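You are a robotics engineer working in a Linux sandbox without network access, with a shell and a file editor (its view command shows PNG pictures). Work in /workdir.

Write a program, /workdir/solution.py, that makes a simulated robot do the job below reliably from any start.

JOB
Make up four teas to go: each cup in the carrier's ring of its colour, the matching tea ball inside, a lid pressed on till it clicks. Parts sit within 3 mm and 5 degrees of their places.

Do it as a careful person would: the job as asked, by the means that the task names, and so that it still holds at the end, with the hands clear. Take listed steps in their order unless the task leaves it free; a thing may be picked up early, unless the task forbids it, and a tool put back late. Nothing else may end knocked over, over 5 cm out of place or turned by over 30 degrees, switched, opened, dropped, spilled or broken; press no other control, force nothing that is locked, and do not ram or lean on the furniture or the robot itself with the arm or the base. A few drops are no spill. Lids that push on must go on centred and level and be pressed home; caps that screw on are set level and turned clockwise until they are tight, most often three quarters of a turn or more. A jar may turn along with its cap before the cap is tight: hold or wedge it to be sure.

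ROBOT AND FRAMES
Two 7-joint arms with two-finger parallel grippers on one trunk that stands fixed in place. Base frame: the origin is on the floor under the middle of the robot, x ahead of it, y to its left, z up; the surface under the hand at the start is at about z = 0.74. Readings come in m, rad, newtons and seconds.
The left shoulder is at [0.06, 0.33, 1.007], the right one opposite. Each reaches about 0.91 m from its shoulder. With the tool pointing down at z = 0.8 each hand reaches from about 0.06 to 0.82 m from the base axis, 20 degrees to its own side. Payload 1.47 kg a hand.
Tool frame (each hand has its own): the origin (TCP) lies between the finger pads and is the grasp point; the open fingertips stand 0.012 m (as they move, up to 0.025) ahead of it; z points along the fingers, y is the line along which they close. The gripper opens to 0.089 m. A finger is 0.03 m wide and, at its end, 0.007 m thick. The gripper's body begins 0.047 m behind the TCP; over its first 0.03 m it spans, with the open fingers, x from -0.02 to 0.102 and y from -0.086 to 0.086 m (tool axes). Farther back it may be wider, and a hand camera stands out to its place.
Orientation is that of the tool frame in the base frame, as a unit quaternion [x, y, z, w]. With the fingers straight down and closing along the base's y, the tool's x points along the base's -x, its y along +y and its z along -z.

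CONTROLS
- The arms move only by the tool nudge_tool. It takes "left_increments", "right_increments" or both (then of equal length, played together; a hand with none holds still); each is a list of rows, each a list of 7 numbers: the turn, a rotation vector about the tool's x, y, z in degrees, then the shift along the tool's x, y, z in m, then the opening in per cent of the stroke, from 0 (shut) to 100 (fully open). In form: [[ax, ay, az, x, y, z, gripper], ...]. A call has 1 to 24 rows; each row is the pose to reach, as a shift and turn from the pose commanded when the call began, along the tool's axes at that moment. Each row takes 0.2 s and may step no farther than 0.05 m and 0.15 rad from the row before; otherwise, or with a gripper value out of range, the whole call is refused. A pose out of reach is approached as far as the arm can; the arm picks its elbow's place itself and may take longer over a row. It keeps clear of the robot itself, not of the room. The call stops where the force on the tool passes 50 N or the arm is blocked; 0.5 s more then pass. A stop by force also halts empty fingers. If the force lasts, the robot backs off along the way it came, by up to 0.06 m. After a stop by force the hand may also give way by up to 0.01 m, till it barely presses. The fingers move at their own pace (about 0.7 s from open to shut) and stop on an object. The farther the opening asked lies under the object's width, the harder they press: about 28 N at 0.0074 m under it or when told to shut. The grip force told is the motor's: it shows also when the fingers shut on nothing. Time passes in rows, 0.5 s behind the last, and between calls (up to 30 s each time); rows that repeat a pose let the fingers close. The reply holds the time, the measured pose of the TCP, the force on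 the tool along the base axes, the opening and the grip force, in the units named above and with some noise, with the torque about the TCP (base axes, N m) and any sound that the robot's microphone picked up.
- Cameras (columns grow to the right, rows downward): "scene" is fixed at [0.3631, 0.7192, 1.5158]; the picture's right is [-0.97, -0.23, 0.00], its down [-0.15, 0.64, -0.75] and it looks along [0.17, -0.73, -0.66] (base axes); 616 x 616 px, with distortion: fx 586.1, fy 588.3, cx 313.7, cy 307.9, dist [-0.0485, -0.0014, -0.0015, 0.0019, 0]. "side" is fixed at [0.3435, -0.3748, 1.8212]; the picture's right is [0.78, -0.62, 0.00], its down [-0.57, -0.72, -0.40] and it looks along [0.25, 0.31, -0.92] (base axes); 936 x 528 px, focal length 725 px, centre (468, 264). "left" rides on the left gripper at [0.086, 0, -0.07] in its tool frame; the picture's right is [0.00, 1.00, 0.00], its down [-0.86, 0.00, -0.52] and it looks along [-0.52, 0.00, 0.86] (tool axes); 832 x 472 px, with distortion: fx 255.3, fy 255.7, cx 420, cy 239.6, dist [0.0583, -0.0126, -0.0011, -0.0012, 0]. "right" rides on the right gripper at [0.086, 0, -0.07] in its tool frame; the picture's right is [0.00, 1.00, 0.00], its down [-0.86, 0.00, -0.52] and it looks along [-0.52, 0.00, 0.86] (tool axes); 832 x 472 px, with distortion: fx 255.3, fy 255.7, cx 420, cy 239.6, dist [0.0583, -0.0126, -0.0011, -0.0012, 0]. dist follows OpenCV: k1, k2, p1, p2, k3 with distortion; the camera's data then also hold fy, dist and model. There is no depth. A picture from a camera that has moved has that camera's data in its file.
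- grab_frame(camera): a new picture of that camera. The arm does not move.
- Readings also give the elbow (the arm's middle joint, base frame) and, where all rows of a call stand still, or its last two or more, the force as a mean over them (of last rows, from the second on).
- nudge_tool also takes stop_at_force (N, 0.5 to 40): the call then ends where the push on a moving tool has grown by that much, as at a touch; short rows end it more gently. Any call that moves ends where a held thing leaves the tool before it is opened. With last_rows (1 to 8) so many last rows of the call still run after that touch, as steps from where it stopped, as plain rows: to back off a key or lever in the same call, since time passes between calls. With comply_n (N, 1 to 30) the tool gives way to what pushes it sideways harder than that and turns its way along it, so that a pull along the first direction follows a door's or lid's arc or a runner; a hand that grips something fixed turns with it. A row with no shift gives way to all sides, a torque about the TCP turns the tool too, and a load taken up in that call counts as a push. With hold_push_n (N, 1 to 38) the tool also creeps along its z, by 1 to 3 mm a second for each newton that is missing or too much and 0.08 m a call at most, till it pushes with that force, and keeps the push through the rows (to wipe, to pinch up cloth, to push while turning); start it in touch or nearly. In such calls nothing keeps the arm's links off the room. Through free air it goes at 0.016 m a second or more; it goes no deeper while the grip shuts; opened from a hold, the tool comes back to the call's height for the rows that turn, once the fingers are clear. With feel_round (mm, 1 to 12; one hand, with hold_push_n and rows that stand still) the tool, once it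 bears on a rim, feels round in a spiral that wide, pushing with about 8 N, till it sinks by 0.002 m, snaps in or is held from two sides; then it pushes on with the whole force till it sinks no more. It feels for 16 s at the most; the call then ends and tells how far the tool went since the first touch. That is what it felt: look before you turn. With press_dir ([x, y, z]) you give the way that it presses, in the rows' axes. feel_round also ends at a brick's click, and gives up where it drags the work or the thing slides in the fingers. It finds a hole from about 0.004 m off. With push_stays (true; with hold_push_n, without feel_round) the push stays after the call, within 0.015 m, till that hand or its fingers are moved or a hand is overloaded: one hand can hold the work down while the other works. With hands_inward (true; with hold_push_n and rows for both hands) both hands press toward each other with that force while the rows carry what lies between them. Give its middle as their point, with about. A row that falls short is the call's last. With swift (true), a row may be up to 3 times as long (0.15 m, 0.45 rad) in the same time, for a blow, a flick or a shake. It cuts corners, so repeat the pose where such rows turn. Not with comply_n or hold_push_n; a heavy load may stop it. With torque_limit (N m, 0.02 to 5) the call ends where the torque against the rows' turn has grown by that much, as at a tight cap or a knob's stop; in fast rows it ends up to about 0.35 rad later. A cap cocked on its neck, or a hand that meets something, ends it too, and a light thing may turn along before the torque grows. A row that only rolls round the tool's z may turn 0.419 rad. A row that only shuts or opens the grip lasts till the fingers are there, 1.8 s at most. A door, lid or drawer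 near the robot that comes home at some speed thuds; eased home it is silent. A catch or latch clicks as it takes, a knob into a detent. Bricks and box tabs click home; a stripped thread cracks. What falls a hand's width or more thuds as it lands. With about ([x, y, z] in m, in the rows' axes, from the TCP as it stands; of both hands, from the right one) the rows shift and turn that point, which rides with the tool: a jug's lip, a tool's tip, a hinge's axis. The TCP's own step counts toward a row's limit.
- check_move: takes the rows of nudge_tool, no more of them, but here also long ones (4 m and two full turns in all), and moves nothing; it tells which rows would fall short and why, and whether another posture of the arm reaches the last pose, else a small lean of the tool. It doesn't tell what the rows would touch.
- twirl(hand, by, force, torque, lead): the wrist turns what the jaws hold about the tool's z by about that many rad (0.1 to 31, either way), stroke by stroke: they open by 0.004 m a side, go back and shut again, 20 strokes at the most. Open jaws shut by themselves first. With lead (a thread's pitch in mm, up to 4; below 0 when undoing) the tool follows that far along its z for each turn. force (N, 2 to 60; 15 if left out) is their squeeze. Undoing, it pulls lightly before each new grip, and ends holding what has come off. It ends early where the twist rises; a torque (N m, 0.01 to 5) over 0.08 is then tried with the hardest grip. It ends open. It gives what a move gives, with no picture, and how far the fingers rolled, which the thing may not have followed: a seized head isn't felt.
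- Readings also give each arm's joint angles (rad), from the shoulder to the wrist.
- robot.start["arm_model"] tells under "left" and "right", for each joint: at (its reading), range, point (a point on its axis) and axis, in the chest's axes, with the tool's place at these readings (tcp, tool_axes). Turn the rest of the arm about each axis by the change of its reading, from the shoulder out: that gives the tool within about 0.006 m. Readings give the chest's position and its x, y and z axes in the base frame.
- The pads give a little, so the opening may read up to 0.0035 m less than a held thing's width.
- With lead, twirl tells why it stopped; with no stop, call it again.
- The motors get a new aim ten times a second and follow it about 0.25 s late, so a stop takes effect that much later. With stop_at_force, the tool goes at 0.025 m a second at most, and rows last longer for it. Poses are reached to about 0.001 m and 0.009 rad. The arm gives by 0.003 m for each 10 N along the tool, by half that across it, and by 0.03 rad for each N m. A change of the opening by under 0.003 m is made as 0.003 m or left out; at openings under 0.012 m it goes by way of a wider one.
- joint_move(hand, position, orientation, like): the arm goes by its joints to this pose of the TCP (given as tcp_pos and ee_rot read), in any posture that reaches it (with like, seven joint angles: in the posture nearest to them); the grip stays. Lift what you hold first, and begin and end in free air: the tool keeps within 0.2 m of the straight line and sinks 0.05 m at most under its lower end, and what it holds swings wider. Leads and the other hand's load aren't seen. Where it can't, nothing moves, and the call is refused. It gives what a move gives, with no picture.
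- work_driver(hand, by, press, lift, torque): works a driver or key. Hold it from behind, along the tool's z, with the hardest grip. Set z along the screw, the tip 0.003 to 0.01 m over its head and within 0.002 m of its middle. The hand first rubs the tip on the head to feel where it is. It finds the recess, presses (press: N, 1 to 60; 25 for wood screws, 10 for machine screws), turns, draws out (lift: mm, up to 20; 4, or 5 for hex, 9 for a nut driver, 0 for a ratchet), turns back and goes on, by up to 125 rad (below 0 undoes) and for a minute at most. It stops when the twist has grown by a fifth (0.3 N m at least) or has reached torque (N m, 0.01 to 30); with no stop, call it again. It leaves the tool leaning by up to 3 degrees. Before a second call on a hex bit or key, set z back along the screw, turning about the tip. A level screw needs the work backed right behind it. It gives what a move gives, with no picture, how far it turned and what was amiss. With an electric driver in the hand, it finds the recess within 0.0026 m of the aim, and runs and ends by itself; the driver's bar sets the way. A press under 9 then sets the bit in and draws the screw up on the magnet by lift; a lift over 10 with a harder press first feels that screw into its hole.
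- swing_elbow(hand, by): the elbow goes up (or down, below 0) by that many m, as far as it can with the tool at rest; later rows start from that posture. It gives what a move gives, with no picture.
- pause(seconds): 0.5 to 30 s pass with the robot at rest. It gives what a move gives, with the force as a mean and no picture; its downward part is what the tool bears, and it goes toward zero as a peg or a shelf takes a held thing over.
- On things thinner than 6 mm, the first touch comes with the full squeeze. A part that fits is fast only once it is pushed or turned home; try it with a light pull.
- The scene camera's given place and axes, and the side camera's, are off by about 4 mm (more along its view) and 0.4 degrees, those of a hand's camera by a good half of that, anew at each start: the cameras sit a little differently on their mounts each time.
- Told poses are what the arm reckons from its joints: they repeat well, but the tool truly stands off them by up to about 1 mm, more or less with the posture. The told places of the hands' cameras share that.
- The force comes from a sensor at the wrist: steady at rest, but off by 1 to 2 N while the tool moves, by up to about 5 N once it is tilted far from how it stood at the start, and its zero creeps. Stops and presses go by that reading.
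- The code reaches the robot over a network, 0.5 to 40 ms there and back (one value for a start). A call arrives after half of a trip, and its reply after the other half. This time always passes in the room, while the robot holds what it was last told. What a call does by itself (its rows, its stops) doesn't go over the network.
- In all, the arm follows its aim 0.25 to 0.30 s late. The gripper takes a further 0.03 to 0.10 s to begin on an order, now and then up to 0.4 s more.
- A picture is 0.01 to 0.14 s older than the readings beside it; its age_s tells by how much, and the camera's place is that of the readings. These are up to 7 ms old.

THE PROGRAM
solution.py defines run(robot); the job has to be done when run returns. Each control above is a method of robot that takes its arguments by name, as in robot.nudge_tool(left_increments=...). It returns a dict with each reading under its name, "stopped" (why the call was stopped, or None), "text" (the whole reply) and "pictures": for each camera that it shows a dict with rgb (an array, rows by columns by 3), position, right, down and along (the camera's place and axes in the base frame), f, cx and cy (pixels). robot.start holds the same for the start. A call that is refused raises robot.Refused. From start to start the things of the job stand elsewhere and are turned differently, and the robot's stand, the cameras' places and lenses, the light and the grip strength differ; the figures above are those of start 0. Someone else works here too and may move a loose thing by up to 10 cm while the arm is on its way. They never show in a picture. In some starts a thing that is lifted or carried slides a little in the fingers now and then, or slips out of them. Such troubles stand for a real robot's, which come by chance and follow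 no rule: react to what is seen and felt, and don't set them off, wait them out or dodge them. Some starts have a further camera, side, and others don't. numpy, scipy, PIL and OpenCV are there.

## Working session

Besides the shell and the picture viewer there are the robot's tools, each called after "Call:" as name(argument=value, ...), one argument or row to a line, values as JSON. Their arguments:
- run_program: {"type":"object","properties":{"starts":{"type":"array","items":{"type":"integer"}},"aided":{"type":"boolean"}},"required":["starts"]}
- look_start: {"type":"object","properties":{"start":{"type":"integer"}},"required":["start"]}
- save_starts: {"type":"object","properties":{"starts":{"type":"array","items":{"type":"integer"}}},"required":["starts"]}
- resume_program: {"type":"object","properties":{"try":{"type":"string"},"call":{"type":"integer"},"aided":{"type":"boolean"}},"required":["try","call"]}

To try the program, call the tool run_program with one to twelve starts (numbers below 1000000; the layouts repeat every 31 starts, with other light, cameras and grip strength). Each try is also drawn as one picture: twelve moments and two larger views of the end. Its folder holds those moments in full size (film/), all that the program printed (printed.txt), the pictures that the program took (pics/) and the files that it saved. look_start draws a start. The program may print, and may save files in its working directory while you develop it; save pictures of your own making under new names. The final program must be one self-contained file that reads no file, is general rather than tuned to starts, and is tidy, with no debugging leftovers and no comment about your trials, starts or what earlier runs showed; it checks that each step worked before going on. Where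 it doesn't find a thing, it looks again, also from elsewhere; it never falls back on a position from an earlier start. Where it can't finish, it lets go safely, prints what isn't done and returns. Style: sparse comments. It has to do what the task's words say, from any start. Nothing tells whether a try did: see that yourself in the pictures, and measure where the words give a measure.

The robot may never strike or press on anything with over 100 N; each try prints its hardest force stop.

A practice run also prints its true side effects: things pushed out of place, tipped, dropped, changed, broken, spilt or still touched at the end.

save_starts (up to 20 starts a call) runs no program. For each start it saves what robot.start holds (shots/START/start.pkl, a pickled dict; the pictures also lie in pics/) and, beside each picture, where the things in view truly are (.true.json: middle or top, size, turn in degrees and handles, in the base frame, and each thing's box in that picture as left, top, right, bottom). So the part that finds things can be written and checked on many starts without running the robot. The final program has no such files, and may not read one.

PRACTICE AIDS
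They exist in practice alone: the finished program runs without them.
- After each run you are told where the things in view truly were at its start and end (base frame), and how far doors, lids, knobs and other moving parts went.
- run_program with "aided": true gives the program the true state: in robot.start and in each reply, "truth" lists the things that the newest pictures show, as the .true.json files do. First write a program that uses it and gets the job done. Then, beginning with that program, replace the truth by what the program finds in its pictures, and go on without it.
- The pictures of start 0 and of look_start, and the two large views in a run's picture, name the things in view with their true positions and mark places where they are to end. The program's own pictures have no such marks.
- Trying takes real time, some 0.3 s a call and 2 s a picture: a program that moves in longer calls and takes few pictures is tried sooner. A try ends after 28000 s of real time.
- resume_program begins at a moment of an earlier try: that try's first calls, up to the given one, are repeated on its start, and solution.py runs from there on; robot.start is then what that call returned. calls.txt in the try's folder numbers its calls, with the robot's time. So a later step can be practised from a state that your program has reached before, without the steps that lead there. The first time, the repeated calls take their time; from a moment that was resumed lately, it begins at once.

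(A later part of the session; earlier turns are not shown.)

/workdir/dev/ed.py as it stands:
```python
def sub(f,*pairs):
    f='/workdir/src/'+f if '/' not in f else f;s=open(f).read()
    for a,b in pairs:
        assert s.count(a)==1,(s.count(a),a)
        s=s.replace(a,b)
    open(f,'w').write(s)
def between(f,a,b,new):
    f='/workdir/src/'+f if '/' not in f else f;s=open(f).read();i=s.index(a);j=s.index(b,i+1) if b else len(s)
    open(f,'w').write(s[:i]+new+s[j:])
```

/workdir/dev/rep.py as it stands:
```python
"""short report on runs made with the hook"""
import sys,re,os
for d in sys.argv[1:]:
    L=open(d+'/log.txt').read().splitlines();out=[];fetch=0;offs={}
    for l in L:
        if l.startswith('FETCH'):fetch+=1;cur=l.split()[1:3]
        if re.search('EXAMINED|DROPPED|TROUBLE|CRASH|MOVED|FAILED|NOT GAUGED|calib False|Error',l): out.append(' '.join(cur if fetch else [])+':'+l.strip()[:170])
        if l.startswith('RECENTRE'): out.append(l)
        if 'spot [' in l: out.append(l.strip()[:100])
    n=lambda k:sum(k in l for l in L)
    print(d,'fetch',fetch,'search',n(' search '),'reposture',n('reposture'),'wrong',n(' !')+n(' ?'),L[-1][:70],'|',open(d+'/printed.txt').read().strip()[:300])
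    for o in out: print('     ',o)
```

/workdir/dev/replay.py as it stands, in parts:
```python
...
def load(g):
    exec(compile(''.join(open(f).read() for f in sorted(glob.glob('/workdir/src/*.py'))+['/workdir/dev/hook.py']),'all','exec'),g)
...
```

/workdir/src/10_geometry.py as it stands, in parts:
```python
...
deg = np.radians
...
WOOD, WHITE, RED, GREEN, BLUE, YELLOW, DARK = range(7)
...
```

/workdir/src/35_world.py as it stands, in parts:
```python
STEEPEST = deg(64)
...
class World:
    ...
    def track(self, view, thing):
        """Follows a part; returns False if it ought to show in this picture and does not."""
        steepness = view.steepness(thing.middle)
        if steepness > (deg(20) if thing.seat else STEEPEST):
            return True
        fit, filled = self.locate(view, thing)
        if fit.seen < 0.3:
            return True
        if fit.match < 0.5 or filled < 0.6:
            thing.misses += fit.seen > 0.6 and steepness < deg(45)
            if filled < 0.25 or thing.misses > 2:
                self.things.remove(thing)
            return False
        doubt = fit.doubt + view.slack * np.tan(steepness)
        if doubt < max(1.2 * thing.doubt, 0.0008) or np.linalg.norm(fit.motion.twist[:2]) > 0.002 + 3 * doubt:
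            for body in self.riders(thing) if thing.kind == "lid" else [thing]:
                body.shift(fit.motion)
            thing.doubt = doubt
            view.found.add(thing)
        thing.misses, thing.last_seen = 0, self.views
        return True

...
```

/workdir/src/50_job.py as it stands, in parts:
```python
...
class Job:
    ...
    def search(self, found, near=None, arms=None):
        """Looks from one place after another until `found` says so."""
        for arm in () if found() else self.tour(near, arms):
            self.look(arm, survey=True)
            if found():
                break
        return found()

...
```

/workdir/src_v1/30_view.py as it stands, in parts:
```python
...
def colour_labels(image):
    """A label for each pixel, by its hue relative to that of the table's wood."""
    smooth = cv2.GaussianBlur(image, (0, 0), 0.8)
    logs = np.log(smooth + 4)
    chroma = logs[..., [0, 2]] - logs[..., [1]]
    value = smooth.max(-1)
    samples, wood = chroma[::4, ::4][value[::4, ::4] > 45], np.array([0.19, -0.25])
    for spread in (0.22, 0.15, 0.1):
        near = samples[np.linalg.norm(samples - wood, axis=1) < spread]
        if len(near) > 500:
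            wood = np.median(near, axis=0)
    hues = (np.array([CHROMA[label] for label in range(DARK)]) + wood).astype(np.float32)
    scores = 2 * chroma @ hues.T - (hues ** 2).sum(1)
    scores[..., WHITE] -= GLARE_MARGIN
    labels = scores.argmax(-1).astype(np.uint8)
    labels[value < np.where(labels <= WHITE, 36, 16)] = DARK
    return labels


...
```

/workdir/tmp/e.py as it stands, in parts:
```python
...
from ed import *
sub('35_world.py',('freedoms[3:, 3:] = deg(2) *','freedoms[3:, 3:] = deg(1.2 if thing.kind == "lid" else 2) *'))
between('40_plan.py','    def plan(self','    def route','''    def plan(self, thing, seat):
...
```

Call:
run_program(
  starts=[221,106,224,225,226,227,229,230,231,232,233,234],
)

```text
start 221: the program ran to its end; ended at 429 s after 293 calls; force stops 0; side effects: none; picture: runs/033_start221/film.png
truly, at the start (base frame, m): red cup middle [0.341, 0.078, 0.776], turned 154.0 degrees; red tea ball middle [0.761, 0.307, 0.754], turned 143.0 degrees; yellow cup middle [0.441, 0.333, 0.776], turned 91.0 degrees; yellow tea ball middle [0.586, 0.0, 0.754], turned -179.0 degrees; green cup middle [0.295, -0.074, 0.776], turned -72.0 degrees; green tea ball middle [0.581, 0.286, 0.754], turned -168.0 degrees; blue cup middle [0.656, 0.562, 0.776], turned -11.0 degrees; blue tea ball middle [0.764, 0.005, 0.754], turned 93.0 degrees; cup lid middle [0.538, 0.446, 0.751], turned 73.0 degrees; cup lid middle [0.617, -0.103, 0.751], turned -94.0 degrees; cup lid middle [0.688, 0.43, 0.751], turned 14.0 degrees; cup lid middle [0.75, -0.147, 0.751], turned -98.0 degrees; cup carrier middle [0.605, 0.15, 0.758], turned -90.0 degrees
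truly, at the end (base frame, m): red cup middle [0.654, 0.198, 0.78], turned 169.0 degrees; red tea ball middle [0.655, 0.198, 0.763], turned 148.0 degrees; yellow cup middle [0.655, 0.101, 0.78], turned 54.0 degrees; yellow tea ball middle [0.655, 0.101, 0.763], turned 176.0 degrees; green cup middle [0.556, 0.198, 0.78], turned -57.0 degrees; green tea ball middle [0.557, 0.197, 0.763], turned -149.0 degrees; blue cup middle [0.558, 0.102, 0.78], turned -73.0 degrees; blue tea ball middle [0.558, 0.102, 0.763], turned 113.0 degrees; cup lid middle [0.556, 0.198, 0.821], turned 61.0 degrees; cup lid middle [0.655, 0.101, 0.821], turned -92.0 degrees; cup lid middle [0.654, 0.198, 0.821], turned 9.0 degrees; cup lid middle [0.558, 0.102, 0.821], turned -102.0 degrees; cup carrier middle [0.606, 0.15, 0.758], turned -90.0 degrees

start 106: the program ran to its end; ended at 451 s after 317 calls; force stops 0; side effects: none; picture: runs/033_start106/film.png
truly, at the start (base frame, m): red cup middle [0.469, -0.208, 0.776], turned 45.0 degrees; red tea ball middle [0.621, 0.309, 0.754], turned -102.0 degrees; yellow cup middle [0.477, 0.283, 0.776], turned -26.0 degrees; yellow tea ball middle [0.569, -0.073, 0.754], turned 151.0 degrees; green cup middle [0.666, -0.236, 0.776], turned -59.0 degrees; green tea ball middle [0.457, 0.479, 0.754], turned 14.0 degrees; blue cup middle [0.612, 0.431, 0.776], turned 89.0 degrees; blue tea ball middle [0.581, -0.209, 0.754], turned 132.0 degrees; cup lid middle [0.332, 0.26, 0.751], turned 87.0 degrees; cup lid middle [0.427, 0.095, 0.751], turned 86.0 degrees; cup lid middle [0.858, 0.368, 0.751], turned 148.0 degrees; cup lid middle [0.714, -0.059, 0.751], turned 169.0 degrees; cup carrier middle [0.605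, 0.1, 0.758], turned -90.0 degrees
truly, at the end (base frame, m): red cup middle [0.653, 0.149, 0.78], turned 50.0 degrees; red tea ball middle [0.654, 0.149, 0.763], turned -103.0 degrees; yellow cup middle [0.653, 0.052, 0.78], turned -17.0 degrees; yellow tea ball middle [0.653, 0.052, 0.763], turned 151.0 degrees; green cup middle [0.559, 0.149, 0.78], turned -52.0 degrees; green tea ball middle [0.559, 0.147, 0.763], turned -6.0 degrees; blue cup middle [0.557, 0.051, 0.78], turned 83.0 degrees; blue tea ball middle [0.558, 0.051, 0.763], turned 139.0 degrees; cup lid middle [0.559, 0.149, 0.821], turned 80.0 degrees; cup lid middle [0.653, 0.052, 0.821], turned 93.0 degrees; cup lid middle [0.557, 0.051, 0.821], turned 142.0 degrees; cup lid middle [0.653, 0.149, 0.821], turned 171.0 degrees
blue cup: the blue cup slipped out

start 224: the program ran to its end; ended at 671 s after 439 calls; force stops 0; side effects: none; picture: runs/033_start224/film.png
truly, at the start (base frame, m): red cup middle [0.395, -0.216, 0.776], turned 169.0 degrees; red tea ball middle [0.535, 0.292, 0.754], turned 92.0 degrees; yellow cup middle [0.618, 0.447, 0.776], turned -131.0 degrees; yellow tea ball middle [0.46, -0.342, 0.754], turned 54.0 degrees; green cup middle [0.623, -0.079, 0.776], turned 18.0 degrees; green tea ball middle [0.757, 0.312, 0.754], turned -11.0 degrees; blue cup middle [0.44, 0.118, 0.776], turned 140.0 degrees; blue tea ball middle [0.649, -0.163, 0.754], turned -141.0 degrees; cup lid middle [0.45, 0.265, 0.751], turned -135.0 degrees; cup lid middle [0.556, -0.21, 0.751], turned 106.0 degrees; cup lid middle [0.654, 0.283, 0.751], turned -17.0 degrees; cup lid middle [0.452, -0.126, 0.751], turned 180.0 degrees; cup carrier middle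 [0.605, 0.1, 0.758], turned -90.0 degrees
truly, at the end (base frame, m): red cup middle [0.655, 0.147, 0.78], turned -179.0 degrees; red tea ball middle [0.655, 0.147, 0.763], turned 95.0 degrees; yellow cup middle [0.653, 0.053, 0.78], turned -178.0 degrees; yellow tea ball middle [0.654, 0.053, 0.763], turned 59.0 degrees; green cup middle [0.559, 0.148, 0.78], turned 22.0 degrees; green tea ball middle [0.559, 0.148, 0.763], turned -16.0 degrees; blue cup middle [0.557, 0.052, 0.78], turned 140.0 degrees; blue tea ball middle [0.558, 0.052, 0.763], turned -135.0 degrees; cup lid middle [0.559, 0.148, 0.821], turned -131.0 degrees; cup lid middle [0.557, 0.052, 0.821], turned 115.0 degrees; cup lid middle [0.655, 0.147, 0.821], turned -13.0 degrees; cup lid middle [0.653, 0.053, 0.821], turned -172.0 degrees
red ball: the red ball was not found
red ball: the red ball was not found
not done: the ball of the red tea
not done: the lid of the red tea

start 225: the program ran to its end; ended at 413 s after 284 calls; force stops 0; side effects: none; picture: runs/033_start225/film.png
truly, at the start (base frame, m): red cup middle [0.435, 0.054, 0.776], turned 114.0 degrees; red tea ball middle [0.448, 0.448, 0.754], turned 73.0 degrees; yellow cup middle [0.553, 0.203, 0.776], turned 22.0 degrees; yellow tea ball middle [0.425, -0.025, 0.754], turned 94.0 degrees; green cup middle [0.658, -0.191, 0.776], turned 94.0 degrees; green tea ball middle [0.789, 0.299, 0.754], turned 109.0 degrees; blue cup middle [0.402, 0.181, 0.776], turned -62.0 degrees; blue tea ball middle [0.632, -0.376, 0.754], turned -17.0 degrees; cup lid middle [0.636, 0.352, 0.751], turned 118.0 degrees; cup lid middle [0.462, -0.154, 0.751], turned 96.0 degrees; cup lid middle [0.677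, 0.182, 0.751], turned 22.0 degrees; cup lid middle [0.423, -0.368, 0.751], turned -24.0 degrees; cup carrier middle [0.605, 0.0, 0.758], turned -90.0 degrees
truly, at the end (base frame, m): red cup middle [0.654, 0.048, 0.78], turned 110.0 degrees; yellow cup middle [0.654, -0.046, 0.78], turned 2.0 degrees; yellow tea ball middle [0.654, -0.046, 0.763], turned 94.0 degrees; green cup middle [0.558, 0.048, 0.78], turned 104.0 degrees; green tea ball middle [0.557, 0.047, 0.763], turned 96.0 degrees; blue cup middle [0.558, -0.048, 0.78], turned -75.0 degrees; blue tea ball middle [0.559, -0.048, 0.763], turned -17.0 degrees; cup lid middle [0.558, 0.048, 0.821], turned 117.0 degrees; cup lid middle [0.654, -0.046, 0.821], turned 98.0 degrees; cup lid middle [0.654, 0.048, 0.821], turned 24.0 degrees; cup lid middle [0.558, -0.048, 0.821], turned -18.0 degrees

start 226: the program ran to its end; ended at 403 s after 276 calls; force stops 0; side effects: none; picture: runs/033_start226/film.png
truly, at the start (base frame, m): red cup middle [0.457, -0.308, 0.776], turned 70.0 degrees; red tea ball middle [0.468, 0.178, 0.754], turned -145.0 degrees; yellow cup middle [0.394, 0.035, 0.776], turned 153.0 degrees; yellow tea ball middle [0.343, -0.041, 0.754], turned 84.0 degrees; green cup middle [0.732, -0.112, 0.776], turned -73.0 degrees; green tea ball middle [0.551, 0.258, 0.754], turned -128.0 degrees; blue cup middle [0.569, 0.339, 0.776], turned -167.0 degrees; blue tea ball middle [0.598, -0.172, 0.754], turned 104.0 degrees; cup lid middle [0.642, 0.463, 0.751], turned 172.0 degrees; cup lid middle [0.701, -0.246, 0.751], turned -62.0 degrees; cup lid middle [0.352, 0.225, 0.751], turned 173.0 degrees; cup lid middle [0.431, -0.109, 0.751], turned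 -113.0 degrees; cup carrier middle [0.605, 0.05, 0.758], turned -90.0 degrees
truly, at the end (base frame, m): red cup middle [0.653, 0.097, 0.78], turned 103.0 degrees; red tea ball middle [0.655, 0.096, 0.763], turned -146.0 degrees; yellow cup middle [0.654, 0.002, 0.78], turned 150.0 degrees; yellow tea ball middle [0.653, 0.002, 0.763], turned 81.0 degrees; green cup middle [0.557, 0.097, 0.78], turned -65.0 degrees; green tea ball middle [0.557, 0.096, 0.763], turned -127.0 degrees; blue cup middle [0.558, 0.001, 0.78], turned 158.0 degrees; blue tea ball middle [0.559, 0.001, 0.763], turned 106.0 degrees; cup lid middle [0.558, 0.001, 0.821], turned 155.0 degrees; cup lid middle [0.654, 0.002, 0.821], turned -55.0 degrees; cup lid middle [0.557, 0.097, 0.821], turned 166.0 degrees; cup lid middle [0.653, 0.097, 0.821], turned -100.0 degrees

start 227: the program ran to its end; ended at 451 s after 320 calls; force stops 0; side effects: none; picture: runs/033_start227/film.png
truly, at the start (base frame, m): red cup middle [0.525, -0.256, 0.776], turned 75.0 degrees; red tea ball middle [0.33, 0.392, 0.754], turned -154.0 degrees; yellow cup middle [0.59, 0.268, 0.776], turned 177.0 degrees; yellow tea ball middle [0.76, -0.142, 0.754], turned -151.0 degrees; green cup middle [0.632, -0.37, 0.776], turned 150.0 degrees; green tea ball middle [0.441, 0.077, 0.754], turned 92.0 degrees; blue cup middle [0.466, 0.218, 0.776], turned -87.0 degrees; blue tea ball middle [0.839, -0.304, 0.754], turned -13.0 degrees; cup lid middle [0.479, 0.32, 0.751], turned -11.0 degrees; cup lid middle [0.316, -0.219, 0.751], turned -78.0 degrees; cup lid middle [0.866, 0.3, 0.751], turned -161.0 degrees; cup lid middle [0.61, -0.14, 0.751], turned 164.0 degrees; cup carrier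 middle [0.605, 0.05, 0.758], turned -90.0 degrees
truly, at the end (base frame, m): red cup middle [0.655, 0.099, 0.78], turned 103.0 degrees; red tea ball middle [0.654, 0.099, 0.763], turned -144.0 degrees; yellow cup middle [0.653, 0.002, 0.78], turned 142.0 degrees; yellow tea ball middle [0.653, 0.002, 0.763], turned -145.0 degrees; green cup middle [0.558, 0.1, 0.78], turned 164.0 degrees; green tea ball middle [0.558, 0.099, 0.763], turned 100.0 degrees; blue cup middle [0.559, 0.003, 0.78], turned -102.0 degrees; blue tea ball middle [0.559, 0.004, 0.763], turned 16.0 degrees; cup lid middle [0.653, 0.002, 0.821], turned -23.0 degrees; cup lid middle [0.559, 0.003, 0.821], turned -82.0 degrees; cup lid middle [0.558, 0.1, 0.821], turned -166.0 degrees; cup lid middle [0.655, 0.099, 0.821], turned 170.0 degrees

start 229: the program ran to its end; ended at 424 s after 298 calls; force stops 0; side effects: none; picture: runs/033_start229/film.png
truly, at the start (base frame, m): red cup middle [0.509, -0.167, 0.776], turned -162.0 degrees; red tea ball middle [0.431, 0.282, 0.754], turned 97.0 degrees; yellow cup middle [0.699, 0.202, 0.776], turned 46.0 degrees; yellow tea ball middle [0.474, -0.427, 0.754], turned -9.0 degrees; green cup middle [0.412, -0.323, 0.776], turned -65.0 degrees; green tea ball middle [0.65, 0.367, 0.754], turned 91.0 degrees; blue cup middle [0.343, 0.131, 0.776], turned -6.0 degrees; blue tea ball middle [0.567, -0.332, 0.754], turned -85.0 degrees; cup lid middle [0.419, 0.011, 0.751], turned -146.0 degrees; cup lid middle [0.665, -0.217, 0.751], turned 154.0 degrees; cup lid middle [0.576, 0.222, 0.751], turned 18.0 degrees; cup lid middle [0.814, -0.238, 0.751], turned -104.0 degrees; cup carrier middle [0.605, 0.0, 0.758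], turned -90.0 degrees
truly, at the end (base frame, m): red cup middle [0.653, 0.049, 0.78], turned -153.0 degrees; red tea ball middle [0.652, 0.049, 0.763], turned 96.0 degrees; yellow cup middle [0.653, -0.048, 0.78], turned 24.0 degrees; yellow tea ball middle [0.653, -0.047, 0.763], turned -1.0 degrees; green cup middle [0.558, 0.049, 0.78], turned -60.0 degrees; green tea ball middle [0.559, 0.05, 0.763], turned 87.0 degrees; blue cup middle [0.557, -0.047, 0.78], turned -8.0 degrees; blue tea ball middle [0.558, -0.047, 0.763], turned -84.0 degrees; cup lid middle [0.558, 0.049, 0.821], turned -149.0 degrees; cup lid middle [0.653, -0.048, 0.821], turned 154.0 degrees; cup lid middle [0.653, 0.049, 0.821], turned 19.0 degrees; cup lid middle [0.557, -0.047, 0.821], turned -100.0 degrees

start 230: the program ran to its end; ended at 382 s after 274 calls; force stops 0; side effects: none; picture: runs/033_start230/film.png
truly, at the start (base frame, m): red cup middle [0.469, -0.208, 0.776], turned 45.0 degrees; red tea ball middle [0.621, 0.309, 0.754], turned -102.0 degrees; yellow cup middle [0.477, 0.283, 0.776], turned -26.0 degrees; yellow tea ball middle [0.569, -0.073, 0.754], turned 151.0 degrees; green cup middle [0.666, -0.236, 0.776], turned -59.0 degrees; green tea ball middle [0.457, 0.479, 0.754], turned 14.0 degrees; blue cup middle [0.612, 0.431, 0.776], turned 89.0 degrees; blue tea ball middle [0.581, -0.209, 0.754], turned 132.0 degrees; cup lid middle [0.332, 0.26, 0.751], turned 87.0 degrees; cup lid middle [0.427, 0.095, 0.751], turned 86.0 degrees; cup lid middle [0.858, 0.368, 0.751], turned 148.0 degrees; cup lid middle [0.714, -0.059, 0.751], turned 169.0 degrees; cup carrier middle [0.605, 0.1, 0.758], turned -90.0 degrees
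truly, at the end (base frame, m): red cup middle [0.654, 0.148, 0.78], turned 50.0 degrees; red tea ball middle [0.653, 0.149, 0.763], turned -104.0 degrees; yellow cup middle [0.654, 0.051, 0.78], turned -61.0 degrees; yellow tea ball middle [0.655, 0.051, 0.763], turned 151.0 degrees; green cup middle [0.558, 0.149, 0.78], turned -55.0 degrees; blue cup middle [0.558, 0.051, 0.78], turned 81.0 degrees; blue tea ball middle [0.558, 0.051, 0.763], turned 139.0 degrees; cup lid middle [0.558, 0.149, 0.821], turned 79.0 degrees; cup lid middle [0.654, 0.051, 0.821], turned 93.0 degrees; cup lid middle [0.558, 0.051, 0.821], turned 140.0 degrees; cup lid middle [0.654, 0.148, 0.821], turned 171.0 degrees

start 231: the program ran to its end; ended at 387 s after 271 calls; force stops 0; side effects: none; picture: runs/033_start231/film.png
truly, at the start (base frame, m): red cup middle [0.453, -0.043, 0.776], turned 174.0 degrees; red tea ball middle [0.523, 0.255, 0.754], turned -76.0 degrees; yellow cup middle [0.683, 0.273, 0.776], turned 114.0 degrees; yellow tea ball middle [0.605, -0.216, 0.754], turned 173.0 degrees; green cup middle [0.57, -0.417, 0.776], turned -76.0 degrees; green tea ball middle [0.593, 0.254, 0.754], turned -1.0 degrees; blue cup middle [0.383, 0.075, 0.776], turned 27.0 degrees; blue tea ball middle [0.601, -0.309, 0.754], turned 157.0 degrees; cup lid middle [0.699, 0.385, 0.751], turned 79.0 degrees; cup lid middle [0.581, -0.13, 0.751], turned 81.0 degrees; cup lid middle [0.615, 0.505, 0.751], turned 86.0 degrees; cup lid middle [0.752, -0.316, 0.751], turned 179.0 degrees; cup carrier middle [0.605, 0.05, 0.758], turned -90.0 degrees
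truly, at the end (base frame, m): red cup middle [0.654, 0.097, 0.78], turned -180.0 degrees; yellow cup middle [0.654, 0.002, 0.78], turned 75.0 degrees; yellow tea ball middle [0.654, 0.002, 0.763], turned 175.0 degrees; green cup middle [0.559, 0.098, 0.78], turned -55.0 degrees; green tea ball middle [0.56, 0.097, 0.763], turned -2.0 degrees; blue cup middle [0.558, 0.002, 0.78], turned 31.0 degrees; blue tea ball middle [0.558, 0.001, 0.763], turned 158.0 degrees; cup lid middle [0.559, 0.098, 0.821], turned 79.0 degrees; cup lid middle [0.654, 0.097, 0.821], turned 85.0 degrees; cup lid middle [0.558, 0.002, 0.821], turned 64.0 degrees; cup lid middle [0.654, 0.002, 0.821], turned -168.0 degrees

start 232: the program ran to its end; ended at 424 s after 285 calls; force stops 0; side effects: none; picture: runs/033_start232/film.png
truly, at the start (base frame, m): red cup middle [0.547, -0.209, 0.776], turned 31.0 degrees; red tea ball middle [0.367, 0.143, 0.754], turned 18.0 degrees; yellow cup middle [0.376, 0.064, 0.776], turned -112.0 degrees; yellow tea ball middle [0.554, -0.288, 0.754], turned 99.0 degrees; green cup middle [0.401, -0.037, 0.776], turned 118.0 degrees; green tea ball middle [0.47, 0.241, 0.754], turned -156.0 degrees; blue cup middle [0.76, 0.042, 0.776], turned -16.0 degrees; blue tea ball middle [0.423, -0.455, 0.754], turned -168.0 degrees; cup lid middle [0.467, 0.125, 0.751], turned 179.0 degrees; cup lid middle [0.59, -0.443, 0.751], turned -85.0 degrees; cup lid middle [0.685, 0.253, 0.751], turned 9.0 degrees; cup lid middle [0.743, -0.239, 0.751], turned -76.0 degrees; cup carrier middle [0.605, -0.05, 0.758], turned -90.0 degrees
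truly, at the end (base frame, m): red cup middle [0.653, -0.001, 0.78], turned 31.0 degrees; red tea ball middle [0.653, -0.001, 0.763], turned 21.0 degrees; yellow cup middle [0.654, -0.097, 0.78], turned -112.0 degrees; yellow tea ball middle [0.654, -0.097, 0.763], turned 101.0 degrees; green cup middle [0.558, -0.003, 0.78], turned 114.0 degrees; green tea ball middle [0.557, -0.003, 0.763], turned -163.0 degrees; blue cup middle [0.557, -0.097, 0.78], turned -28.0 degrees; blue tea ball middle [0.558, -0.097, 0.763], turned -160.0 degrees; cup lid middle [0.653, -0.001, 0.821], turned 177.0 degrees; cup lid middle [0.557, -0.097, 0.821], turned -84.0 degrees; cup lid middle [0.558, -0.003, 0.821], turned -3.0 degrees; cup lid middle [0.654, -0.097, 0.821], turned -77.0 degrees

start 233: the program ran to its end; ended at 426 s after 295 calls; force stops 0; side effects: none; picture: runs/033_start233/film.png
truly, at the start (base frame, m): red cup middle [0.683, -0.238, 0.776], turned 76.0 degrees; red tea ball middle [0.728, 0.235, 0.754], turned -122.0 degrees; yellow cup middle [0.932, 0.261, 0.776], turned 121.0 degrees; yellow tea ball middle [0.764, -0.156, 0.754], turned -91.0 degrees; green cup middle [0.804, -0.024, 0.776], turned -86.0 degrees; green tea ball middle [0.709, 0.172, 0.754], turned -58.0 degrees; blue cup middle [0.383, 0.065, 0.776], turned -2.0 degrees; blue tea ball middle [0.482, -0.177, 0.754], turned 4.0 degrees; cup lid middle [0.609, 0.268, 0.751], turned -84.0 degrees; cup lid middle [0.382, -0.166, 0.751], turned -43.0 degrees; cup lid middle [0.551, 0.41, 0.751], turned 36.0 degrees; cup lid middle [0.726, -0.375, 0.751], turned 151.0 degrees; cup carrier middle [0.655, 0.0, 0.758], turned -90.0 degrees
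truly, at the end (base frame, m): red cup middle [0.703, 0.049, 0.78], turned 81.0 degrees; red tea ball middle [0.703, 0.049, 0.763], turned -122.0 degrees; yellow cup middle [0.702, -0.047, 0.78], turned 83.0 degrees; yellow tea ball middle [0.702, -0.047, 0.763], turned -97.0 degrees; green cup middle [0.606, 0.049, 0.78], turned -85.0 degrees; green tea ball middle [0.606, 0.048, 0.763], turned -57.0 degrees; blue cup middle [0.608, -0.048, 0.78], turned 3.0 degrees; blue tea ball middle [0.609, -0.048, 0.763], turned 11.0 degrees; cup lid middle [0.703, 0.049, 0.821], turned -87.0 degrees; cup lid middle [0.606, 0.049, 0.821], turned -34.0 degrees; cup lid middle [0.608, -0.048, 0.821], turned 22.0 degrees; cup lid middle [0.702, -0.047, 0.821], turned 163.0 degrees

start 234: the program ran to its end; ended at 437 s after 295 calls; force stops 0; side effects: none; picture: runs/033_start234/film.png
truly, at the start (base frame, m): red cup middle [0.794, -0.358, 0.776], turned 102.0 degrees; red tea ball middle [0.554, 0.082, 0.754], turned 130.0 degrees; yellow cup middle [0.578, 0.25, 0.776], turned -156.0 degrees; yellow tea ball middle [0.44, -0.159, 0.754], turned 29.0 degrees; green cup middle [0.607, -0.275, 0.776], turned -143.0 degrees; green tea ball middle [0.417, 0.02, 0.754], turned -22.0 degrees; blue cup middle [0.726, 0.139, 0.776], turned 68.0 degrees; blue tea ball middle [0.743, -0.165, 0.754], turned -46.0 degrees; cup lid middle [0.384, 0.161, 0.751], turned -179.0 degrees; cup lid middle [0.56, -0.389, 0.751], turned 40.0 degrees; cup lid middle [0.859, 0.269, 0.751], turned 118.0 degrees; cup lid middle [0.452, -0.302, 0.751], turned 179.0 degrees; cup carrier middle [0.605, -0.05, 0.758], turned -90.0 degrees
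truly, at the end (base frame, m): red cup middle [0.654, -0.002, 0.78], turned 109.0 degrees; red tea ball middle [0.654, -0.002, 0.763], turned 104.0 degrees; yellow cup middle [0.654, -0.098, 0.78], turned 178.0 degrees; yellow tea ball middle [0.655, -0.098, 0.763], turned 26.0 degrees; green cup middle [0.558, -0.003, 0.78], turned -131.0 degrees; green tea ball middle [0.557, -0.003, 0.763], turned -15.0 degrees; blue cup middle [0.558, -0.098, 0.78], turned 43.0 degrees; blue tea ball middle [0.559, -0.099, 0.763], turned -52.0 degrees; cup lid middle [0.654, -0.002, 0.821], turned 180.0 degrees; cup lid middle [0.558, -0.003, 0.821], turned 49.0 degrees; cup lid middle [0.558, -0.098, 0.821], turned 105.0 degrees; cup lid middle [0.654, -0.098, 0.821], turned -179.0 degrees
```

```bash
cd /workdir; python dev/rep.py runs/033_* | grep -v "RECENTRE lid" | cut -c1-150; grep -n "" runs/033_start224/log.txt | sed -n '/FETCH lid red/,+50p' | cut -c1-170
```

```text
runs/033_start106 fetch 13 search 4 reposture 1 wrong 0 END calls 317 robot s 451 real s 864 cpu 25 | blue cup: the blue cup slipped out
      cup blue:TROUBLE the blue cup slipped out call 97
      cup blue:EXAMINED #109 True blue cup mid [0.581 0.375 0.776] lean 0 az 0 seat None true None
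      RECENTRE cup green call 176
runs/033_start221 fetch 13 search 7 reposture 2 wrong 0 END calls 293 robot s 429 real s 890 cpu 27 | 
      plan blue ball [0.764 0.003] left body tilt 25>25 cost 2.30 spot [ 0.56 -0.02  0.74]
runs/033_start224 fetch 15 search 36 reposture 3 wrong 0 END calls 439 robot s 671 real s 1204 cpu 52 | red ball: the red ball was not found
red ball: the red ball was not found
not done: the ball of the red tea
not done: the lid of the red tea
      cup yellow:MOVED/UNSEEN
      ball red:TROUBLE the red ball was not found call 331
      ball red:TROUBLE the red ball was not found call 407
runs/033_start225 fetch 12 search 0 reposture 0 wrong 0 END calls 284 robot s 413 real s 771 cpu 17 | 
runs/033_start226 fetch 12 search 0 reposture 2 wrong 0 END calls 276 robot s 403 real s 810 cpu 17 | 
runs/033_start227 fetch 13 search 0 reposture 1 wrong 0 END calls 320 robot s 451 real s 864 cpu 22 | 
      RECENTRE cup yellow call 62
      RECENTRE cup red call 130
      plan blue ball [ 0.839 -0.305] right body tilt 39>39 cost 2.52 spot [ 0.74 -0.32  0.74]
runs/033_start229 fetch 12 search 0 reposture 1 wrong 0 END calls 298 robot s 424 real s 820 cpu 17 | 
runs/033_start230 fetch 12 search 0 reposture 1 wrong 0 END calls 274 robot s 382 real s 768 cpu 17 | 
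runs/033_start231 fetch 12 search 0 reposture 2 wrong 0 END calls 271 robot s 387 real s 791 cpu 16 | 
runs/033_start232 fetch 12 search 5 reposture 2 wrong 0 END calls 285 robot s 424 real s 798 cpu 20 | 
runs/033_start233 fetch 13 search 0 reposture 1 wrong 0 END calls 295 robot s 426 real s 811 cpu 19 | 
      plan yellow cup [0.935 0.261] left rim tilt 58>58 cost 4.39 spot [0.74 0.31 0.74]
runs/033_start234 fetch 12 search 0 reposture 1 wrong 0 END calls 295 robot s 437 real s 886 cpu 27 | 
73:FETCH lid red call 186 t=290
74:  plan lid [0.654 0.282] left boss tilt 0>0 cost 0.31 spot None
75:    #189 approach l n=444
76:    #191 approach l n=444
77:    #195 bring_over l n=444 car held foot[0.4 0.7 33.4] lev[-0.   0.1]
78:    #198 set_down l n=444 car held foot[0.7 0.8 33.3] lev[-0.4 -0. ]
79:    pressed True ['snap'] [-0.3 -0.4  5.4] 1.1 0.1 0.4
80:    #209 inspect l n=444 car lid off[1.4 -0.8]
81:FETCH lid yellow call 209 t=320
82:  plan lid [ 0.452 -0.128] left boss tilt 0>0 cost 0.33 spot None
83:    #211 approach l n=444
84:    #214 approach l n=444
85:    #218 bring_over l n=444 car held foot[0.7 0.6 33.4] lev[-0.   0.6]
86:    #221 set_down l n=444 car held foot[1.0 0.7 33.2] lev[-0.3  0.4]
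87:    pressed True ['snap'] [ 0.6 -0.8  5.9] 0.6 0.4 0.3
88:    #232 inspect l n=444 car lid off[-0.6 1.1]
89:FETCH lid green call 232 t=349
90:  plan lid [0.45  0.268] left boss tilt 0>0 cost 0.21 spot None
91:    #234 approach l n=444
92:    #237 approach l n=444
93:    #241 bring_over l n=443 car held foot[0.1 0.7 34.2] lev[0.4 0.4]
94:    #244 set_down l n=433 car held foot[0.3 1.0 34.2] lev[0.5 0.5]
95:    pressed True ['snap'] [-0.5 -1.   5.2] 0.3 -0.9 0.0
96:    #255 inspect l n=433 car lid off[1.4 -0.0]
97:FETCH ball red call 255 t=376
98:    #258 search r n=433
99:    #260 search r n=433
100:    #263 search r n=433
101:    #266 search l n=433 car
102:    #268 search l n=433
103:    #270 search l n=433 car
104:    #272 search l n=433
105:    #274 search l n=433
106:    #276 search l n=433
107:    #278 search l n=433
108:    #280 search l n=433 car
109:    #283 search r n=433
110:    #285 search r n=433
111:    #287 search r n=433
112:    #289 search r n=433
113:    #291 search r n=433 car
114:    #294 postures 0 []
115:    #296 postures 0 []
116:    #298 postures 0 []
117:    #300 postures 0 []
118:    #303 postures 0 []
119:    #306 postures 0 []
120:    #308 postures 0 []
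121:    #311 postures 0 []
122:    #313 postures 0 []
123:    #315 postures 0 []
```

```bash
cd /workdir && python dev/show.py runs/033_start224 /tmp/a.png 237 241 244 255 2>&1 | tail -3
```

```text
(no output)
```

View /tmp/a.png

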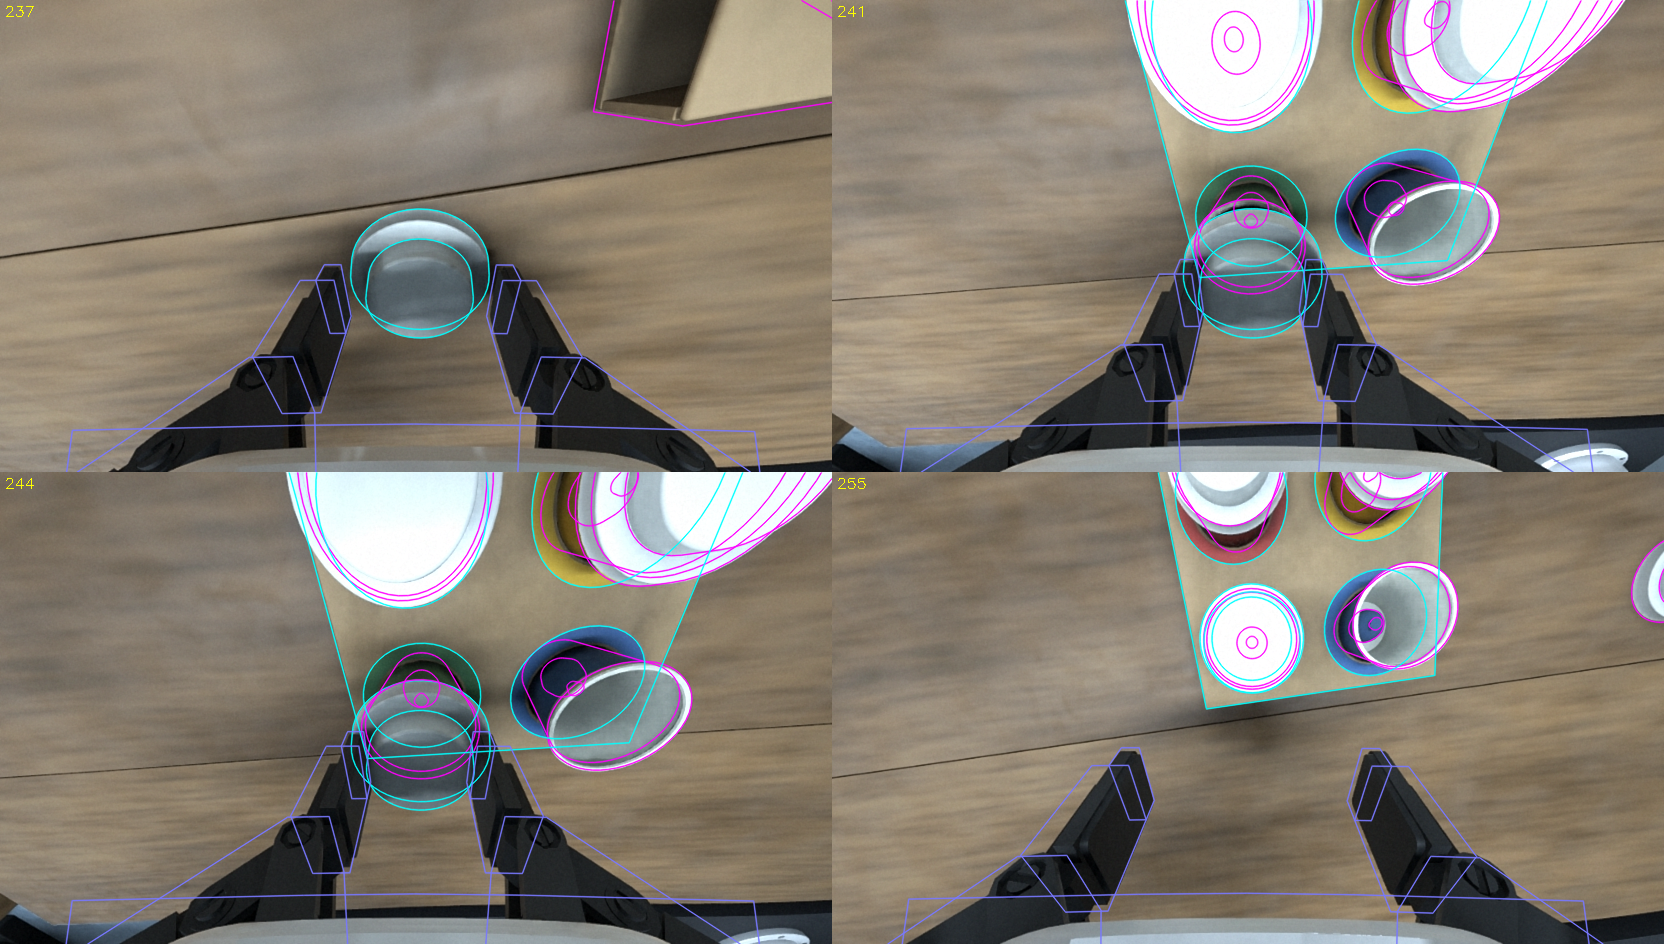

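```bash
cd /workdir && cat > /tmp/clip.py <<'E'
import sys;sys.path.insert(0,'/workdir/dev')
from replay import *
import cv2
g={'__name__':'x'};load(g)
rows=[]
for run in sorted(glob.glob('runs/0[23][2358]_*')):
    fs=[f for f in sorted(glob.glob(run+'/pics/*.png')) if '/000_' not in f][::3]
    best=(0,);mx=0
    for f in fs:
        im=np.array(Image.open(f).convert('RGB'),np.float32);L=g['colour_labels'](im);m=cv2.GaussianBlur(im,(0,0),.8).min(-1)
        w=(L==0);n=int((w&(m>200)).sum());best=max(best,(n,f))
        mx=max(mx,np.percentile(m[w],90))
    rows.append((best,mx))
for b,mx in sorted(rows,reverse=True)[:10]:print(b,round(mx))
print(sorted(round(r[1]) for r in rows))
E
time python /tmp/clip.py
```

```text
(31054, 'runs/033_start224/pics/277_left.png') 253
(9009, 'runs/022_start102/pics/125_left.png') 121
(366, 'runs/033_start227/pics/118_left.png') 113
(147, 'runs/028_start194/pics/154_left.png') 118
(102, 'runs/028_start187/pics/181_left.png') 121
(93, 'runs/023_start125/pics/124_left.png') 106
(91, 'runs/032_start218/pics/124_left.png') 108
(64, 'runs/028_start188/pics/209_left.png') 108
(37, 'runs/023_start126/pics/114_left.png') 98
(26, 'runs/032_start221/pics/181_left.png') 117
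[86, 88, 88, 88, 94, 94, 95, 97, 97, 98, 98, 98, 99, 99, 101, 101, 102, 102, 103, 104, 105, 106, 106, 106, 107, 108, 108, 108, 108, 108, 109, 109, 111, 111, 111, 111, 111, 111, 111, 113, 114, 114, 114, 116, 116, 116, 117, 118, 119, 119, 120, 121, 121, 122, 122, 123, 123, 123, 128, 253]
real	1m59.078s
user	1m49.767s
sys	0m7.502s
```

```bash
cd /workdir && python - <<'E'
import sys;sys.path.insert(0,'dev')
from ed import *
from replay import *
g0={'__name__':'x'};load(g0)
sub('30_view.py',('''    value = smooth.max(-1)
    samples, wood = chroma[::4, ::4][value[::4, ::4] > 45], np.array([0.19, -0.25])
''','''    value, bleached = smooth.max(-1), smooth.min(-1) > 195
    samples, wood = chroma[::4, ::4][((value > 45) & ~bleached)[::4, ::4]], np.array([0.19, -0.25])
'''),('''    labels[value < np.where''','''    labels[bleached] = WHITE
    labels[value < np.where'''))
sub('35_world.py',('''            if filled < 0.25 or thing.misses > 2:
''','''            if thing.misses > 2 or (filled < 0.25 and (thing.misses > 1 or not thing.seat)):
'''),('''        if steepness > (deg(20) if thing.seat else STEEPEST):
            return True
''','''        if steepness > (deg(20) if thing.seat else STEEPEST) or (thing.seat and view.arm.held and thing.kind == "lid"):
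            return True
'''))
g={'__name__':'x'};load(g)
pal=np.array([[150,110,70],[255,255,255],[255,0,0],[0,200,0],[0,0,255],[255,255,0],[0,0,0]],np.uint8);rows=[]
for f in ['runs/033_start224/pics/277_left.png','runs/022_start102/pics/125_left.png']:
    im=np.array(Image.open(f).convert('RGB'));rows.append(np.hstack([im,pal[g0['colour_labels'](im.astype(np.float32))],pal[g['colour_labels'](im.astype(np.float32))]]))
Image.fromarray(np.vstack(rows)).resize((1660,628)).save('/tmp/a.png')
E
```

```text
(no output)
```

View /tmp/a.png

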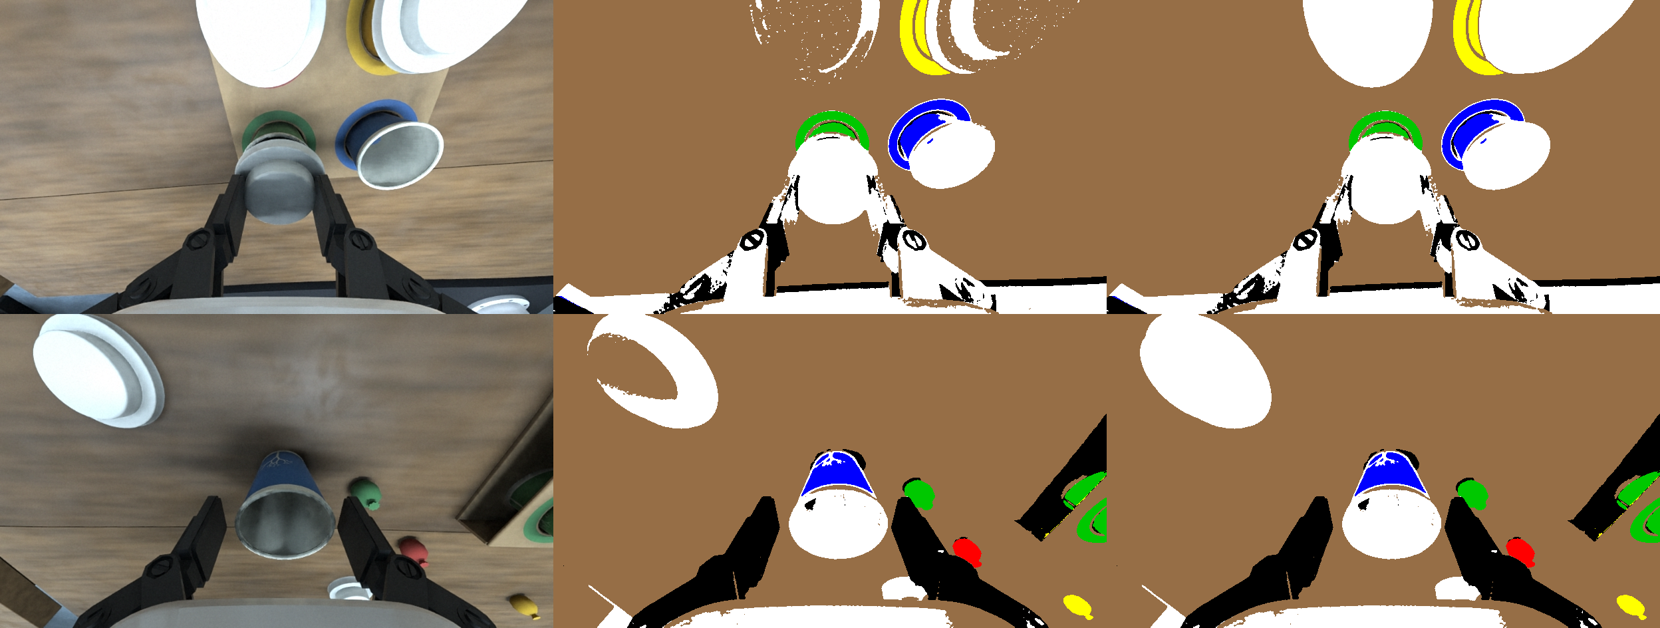

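```bash
cd /workdir; cat > /tmp/light.py <<'E'
import glob,os,re,numpy as np,cv2
from PIL import Image
S={}
for f in glob.glob('runs/*/pics/000_[lr]*.png')+glob.glob('shots/*/pics/000_[lr]*.png'):
    s=re.search(r'(?:start|shots/)(\d+)',f)[1];k=(s,f[-8:])
    if k in S: continue
    im=np.array(Image.open(f).convert('RGB'),np.float32);sm=cv2.GaussianBlur(im,(0,0),.8);l=np.log(sm+4);c=(l[...,[0,2]]-l[...,[1]])[:300:4,::4];v=sm.max(-1)[:300:4,::4]
    w=np.array([.19,-.25]);ok=v>45
    for sp in(.22,.15,.1):
        m=ok&(np.linalg.norm(c-w,axis=-1)<sp)
        if m.sum()>100:w=np.median(c[m],0)
    n=(im-cv2.GaussianBlur(im,(0,0),1.5))[:300:4,::4][m];S[k]=(*w,np.median(v[m]),np.median(np.abs(n[:,0]-n[:,1]))*1.48/1.41)
X=np.array(list(S.values()));K=list(S);print(len(X))
for i,n in enumerate(['r-g','b-g','value','noise']): o=X[:,i].argsort();print(n,np.percentile(X[:,i],[0,2,10,50,90,98,100]).round(2),K[o[0]],K[o[-1]])
print({k:np.round(v,2) for k,v in S.items() if k[0] in('224','230','226')})
E
python /tmp/light.py
```

```text
240
r-g [0.03 0.1  0.14 0.17 0.21 0.23 0.29] ('10', 'ight.png') ('204', 'left.png')
b-g [-0.3  -0.29 -0.26 -0.22 -0.16 -0.14 -0.12] ('103', 'left.png') ('96', 'ight.png')
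value [ 74.5   83.21  93.2  108.56 129.27 144.67 177.44] ('45', 'ight.png') ('224', 'ight.png')
noise [0.39 0.4  0.43 0.58 0.89 1.03 1.09] ('192', 'ight.png') ('107', 'ight.png')
{('230', 'left.png'): array([  0.2 ,  -0.2 , 100.48,   0.49], dtype=float32), ('230', 'ight.png'): array([  0.19,  -0.2 , 120.65,   0.62], dtype=float32), ('224', 'left.png'): array([ 1.000e-01, -1.600e-01,  1.296e+02,  6.800e-01], dtype=float32), ('224', 'ight.png'): array([ 1.4000e-01, -1.6000e-01,  1.7744e+02,  5.9000e-01], dtype=float32), ('226', 'left.png'): array([  0.21,  -0.2 , 111.56,   0.65], dtype=float32), ('226', 'ight.png'): array([  0.19,  -0.21, 108.62,   0.6 ], dtype=float32)}
```

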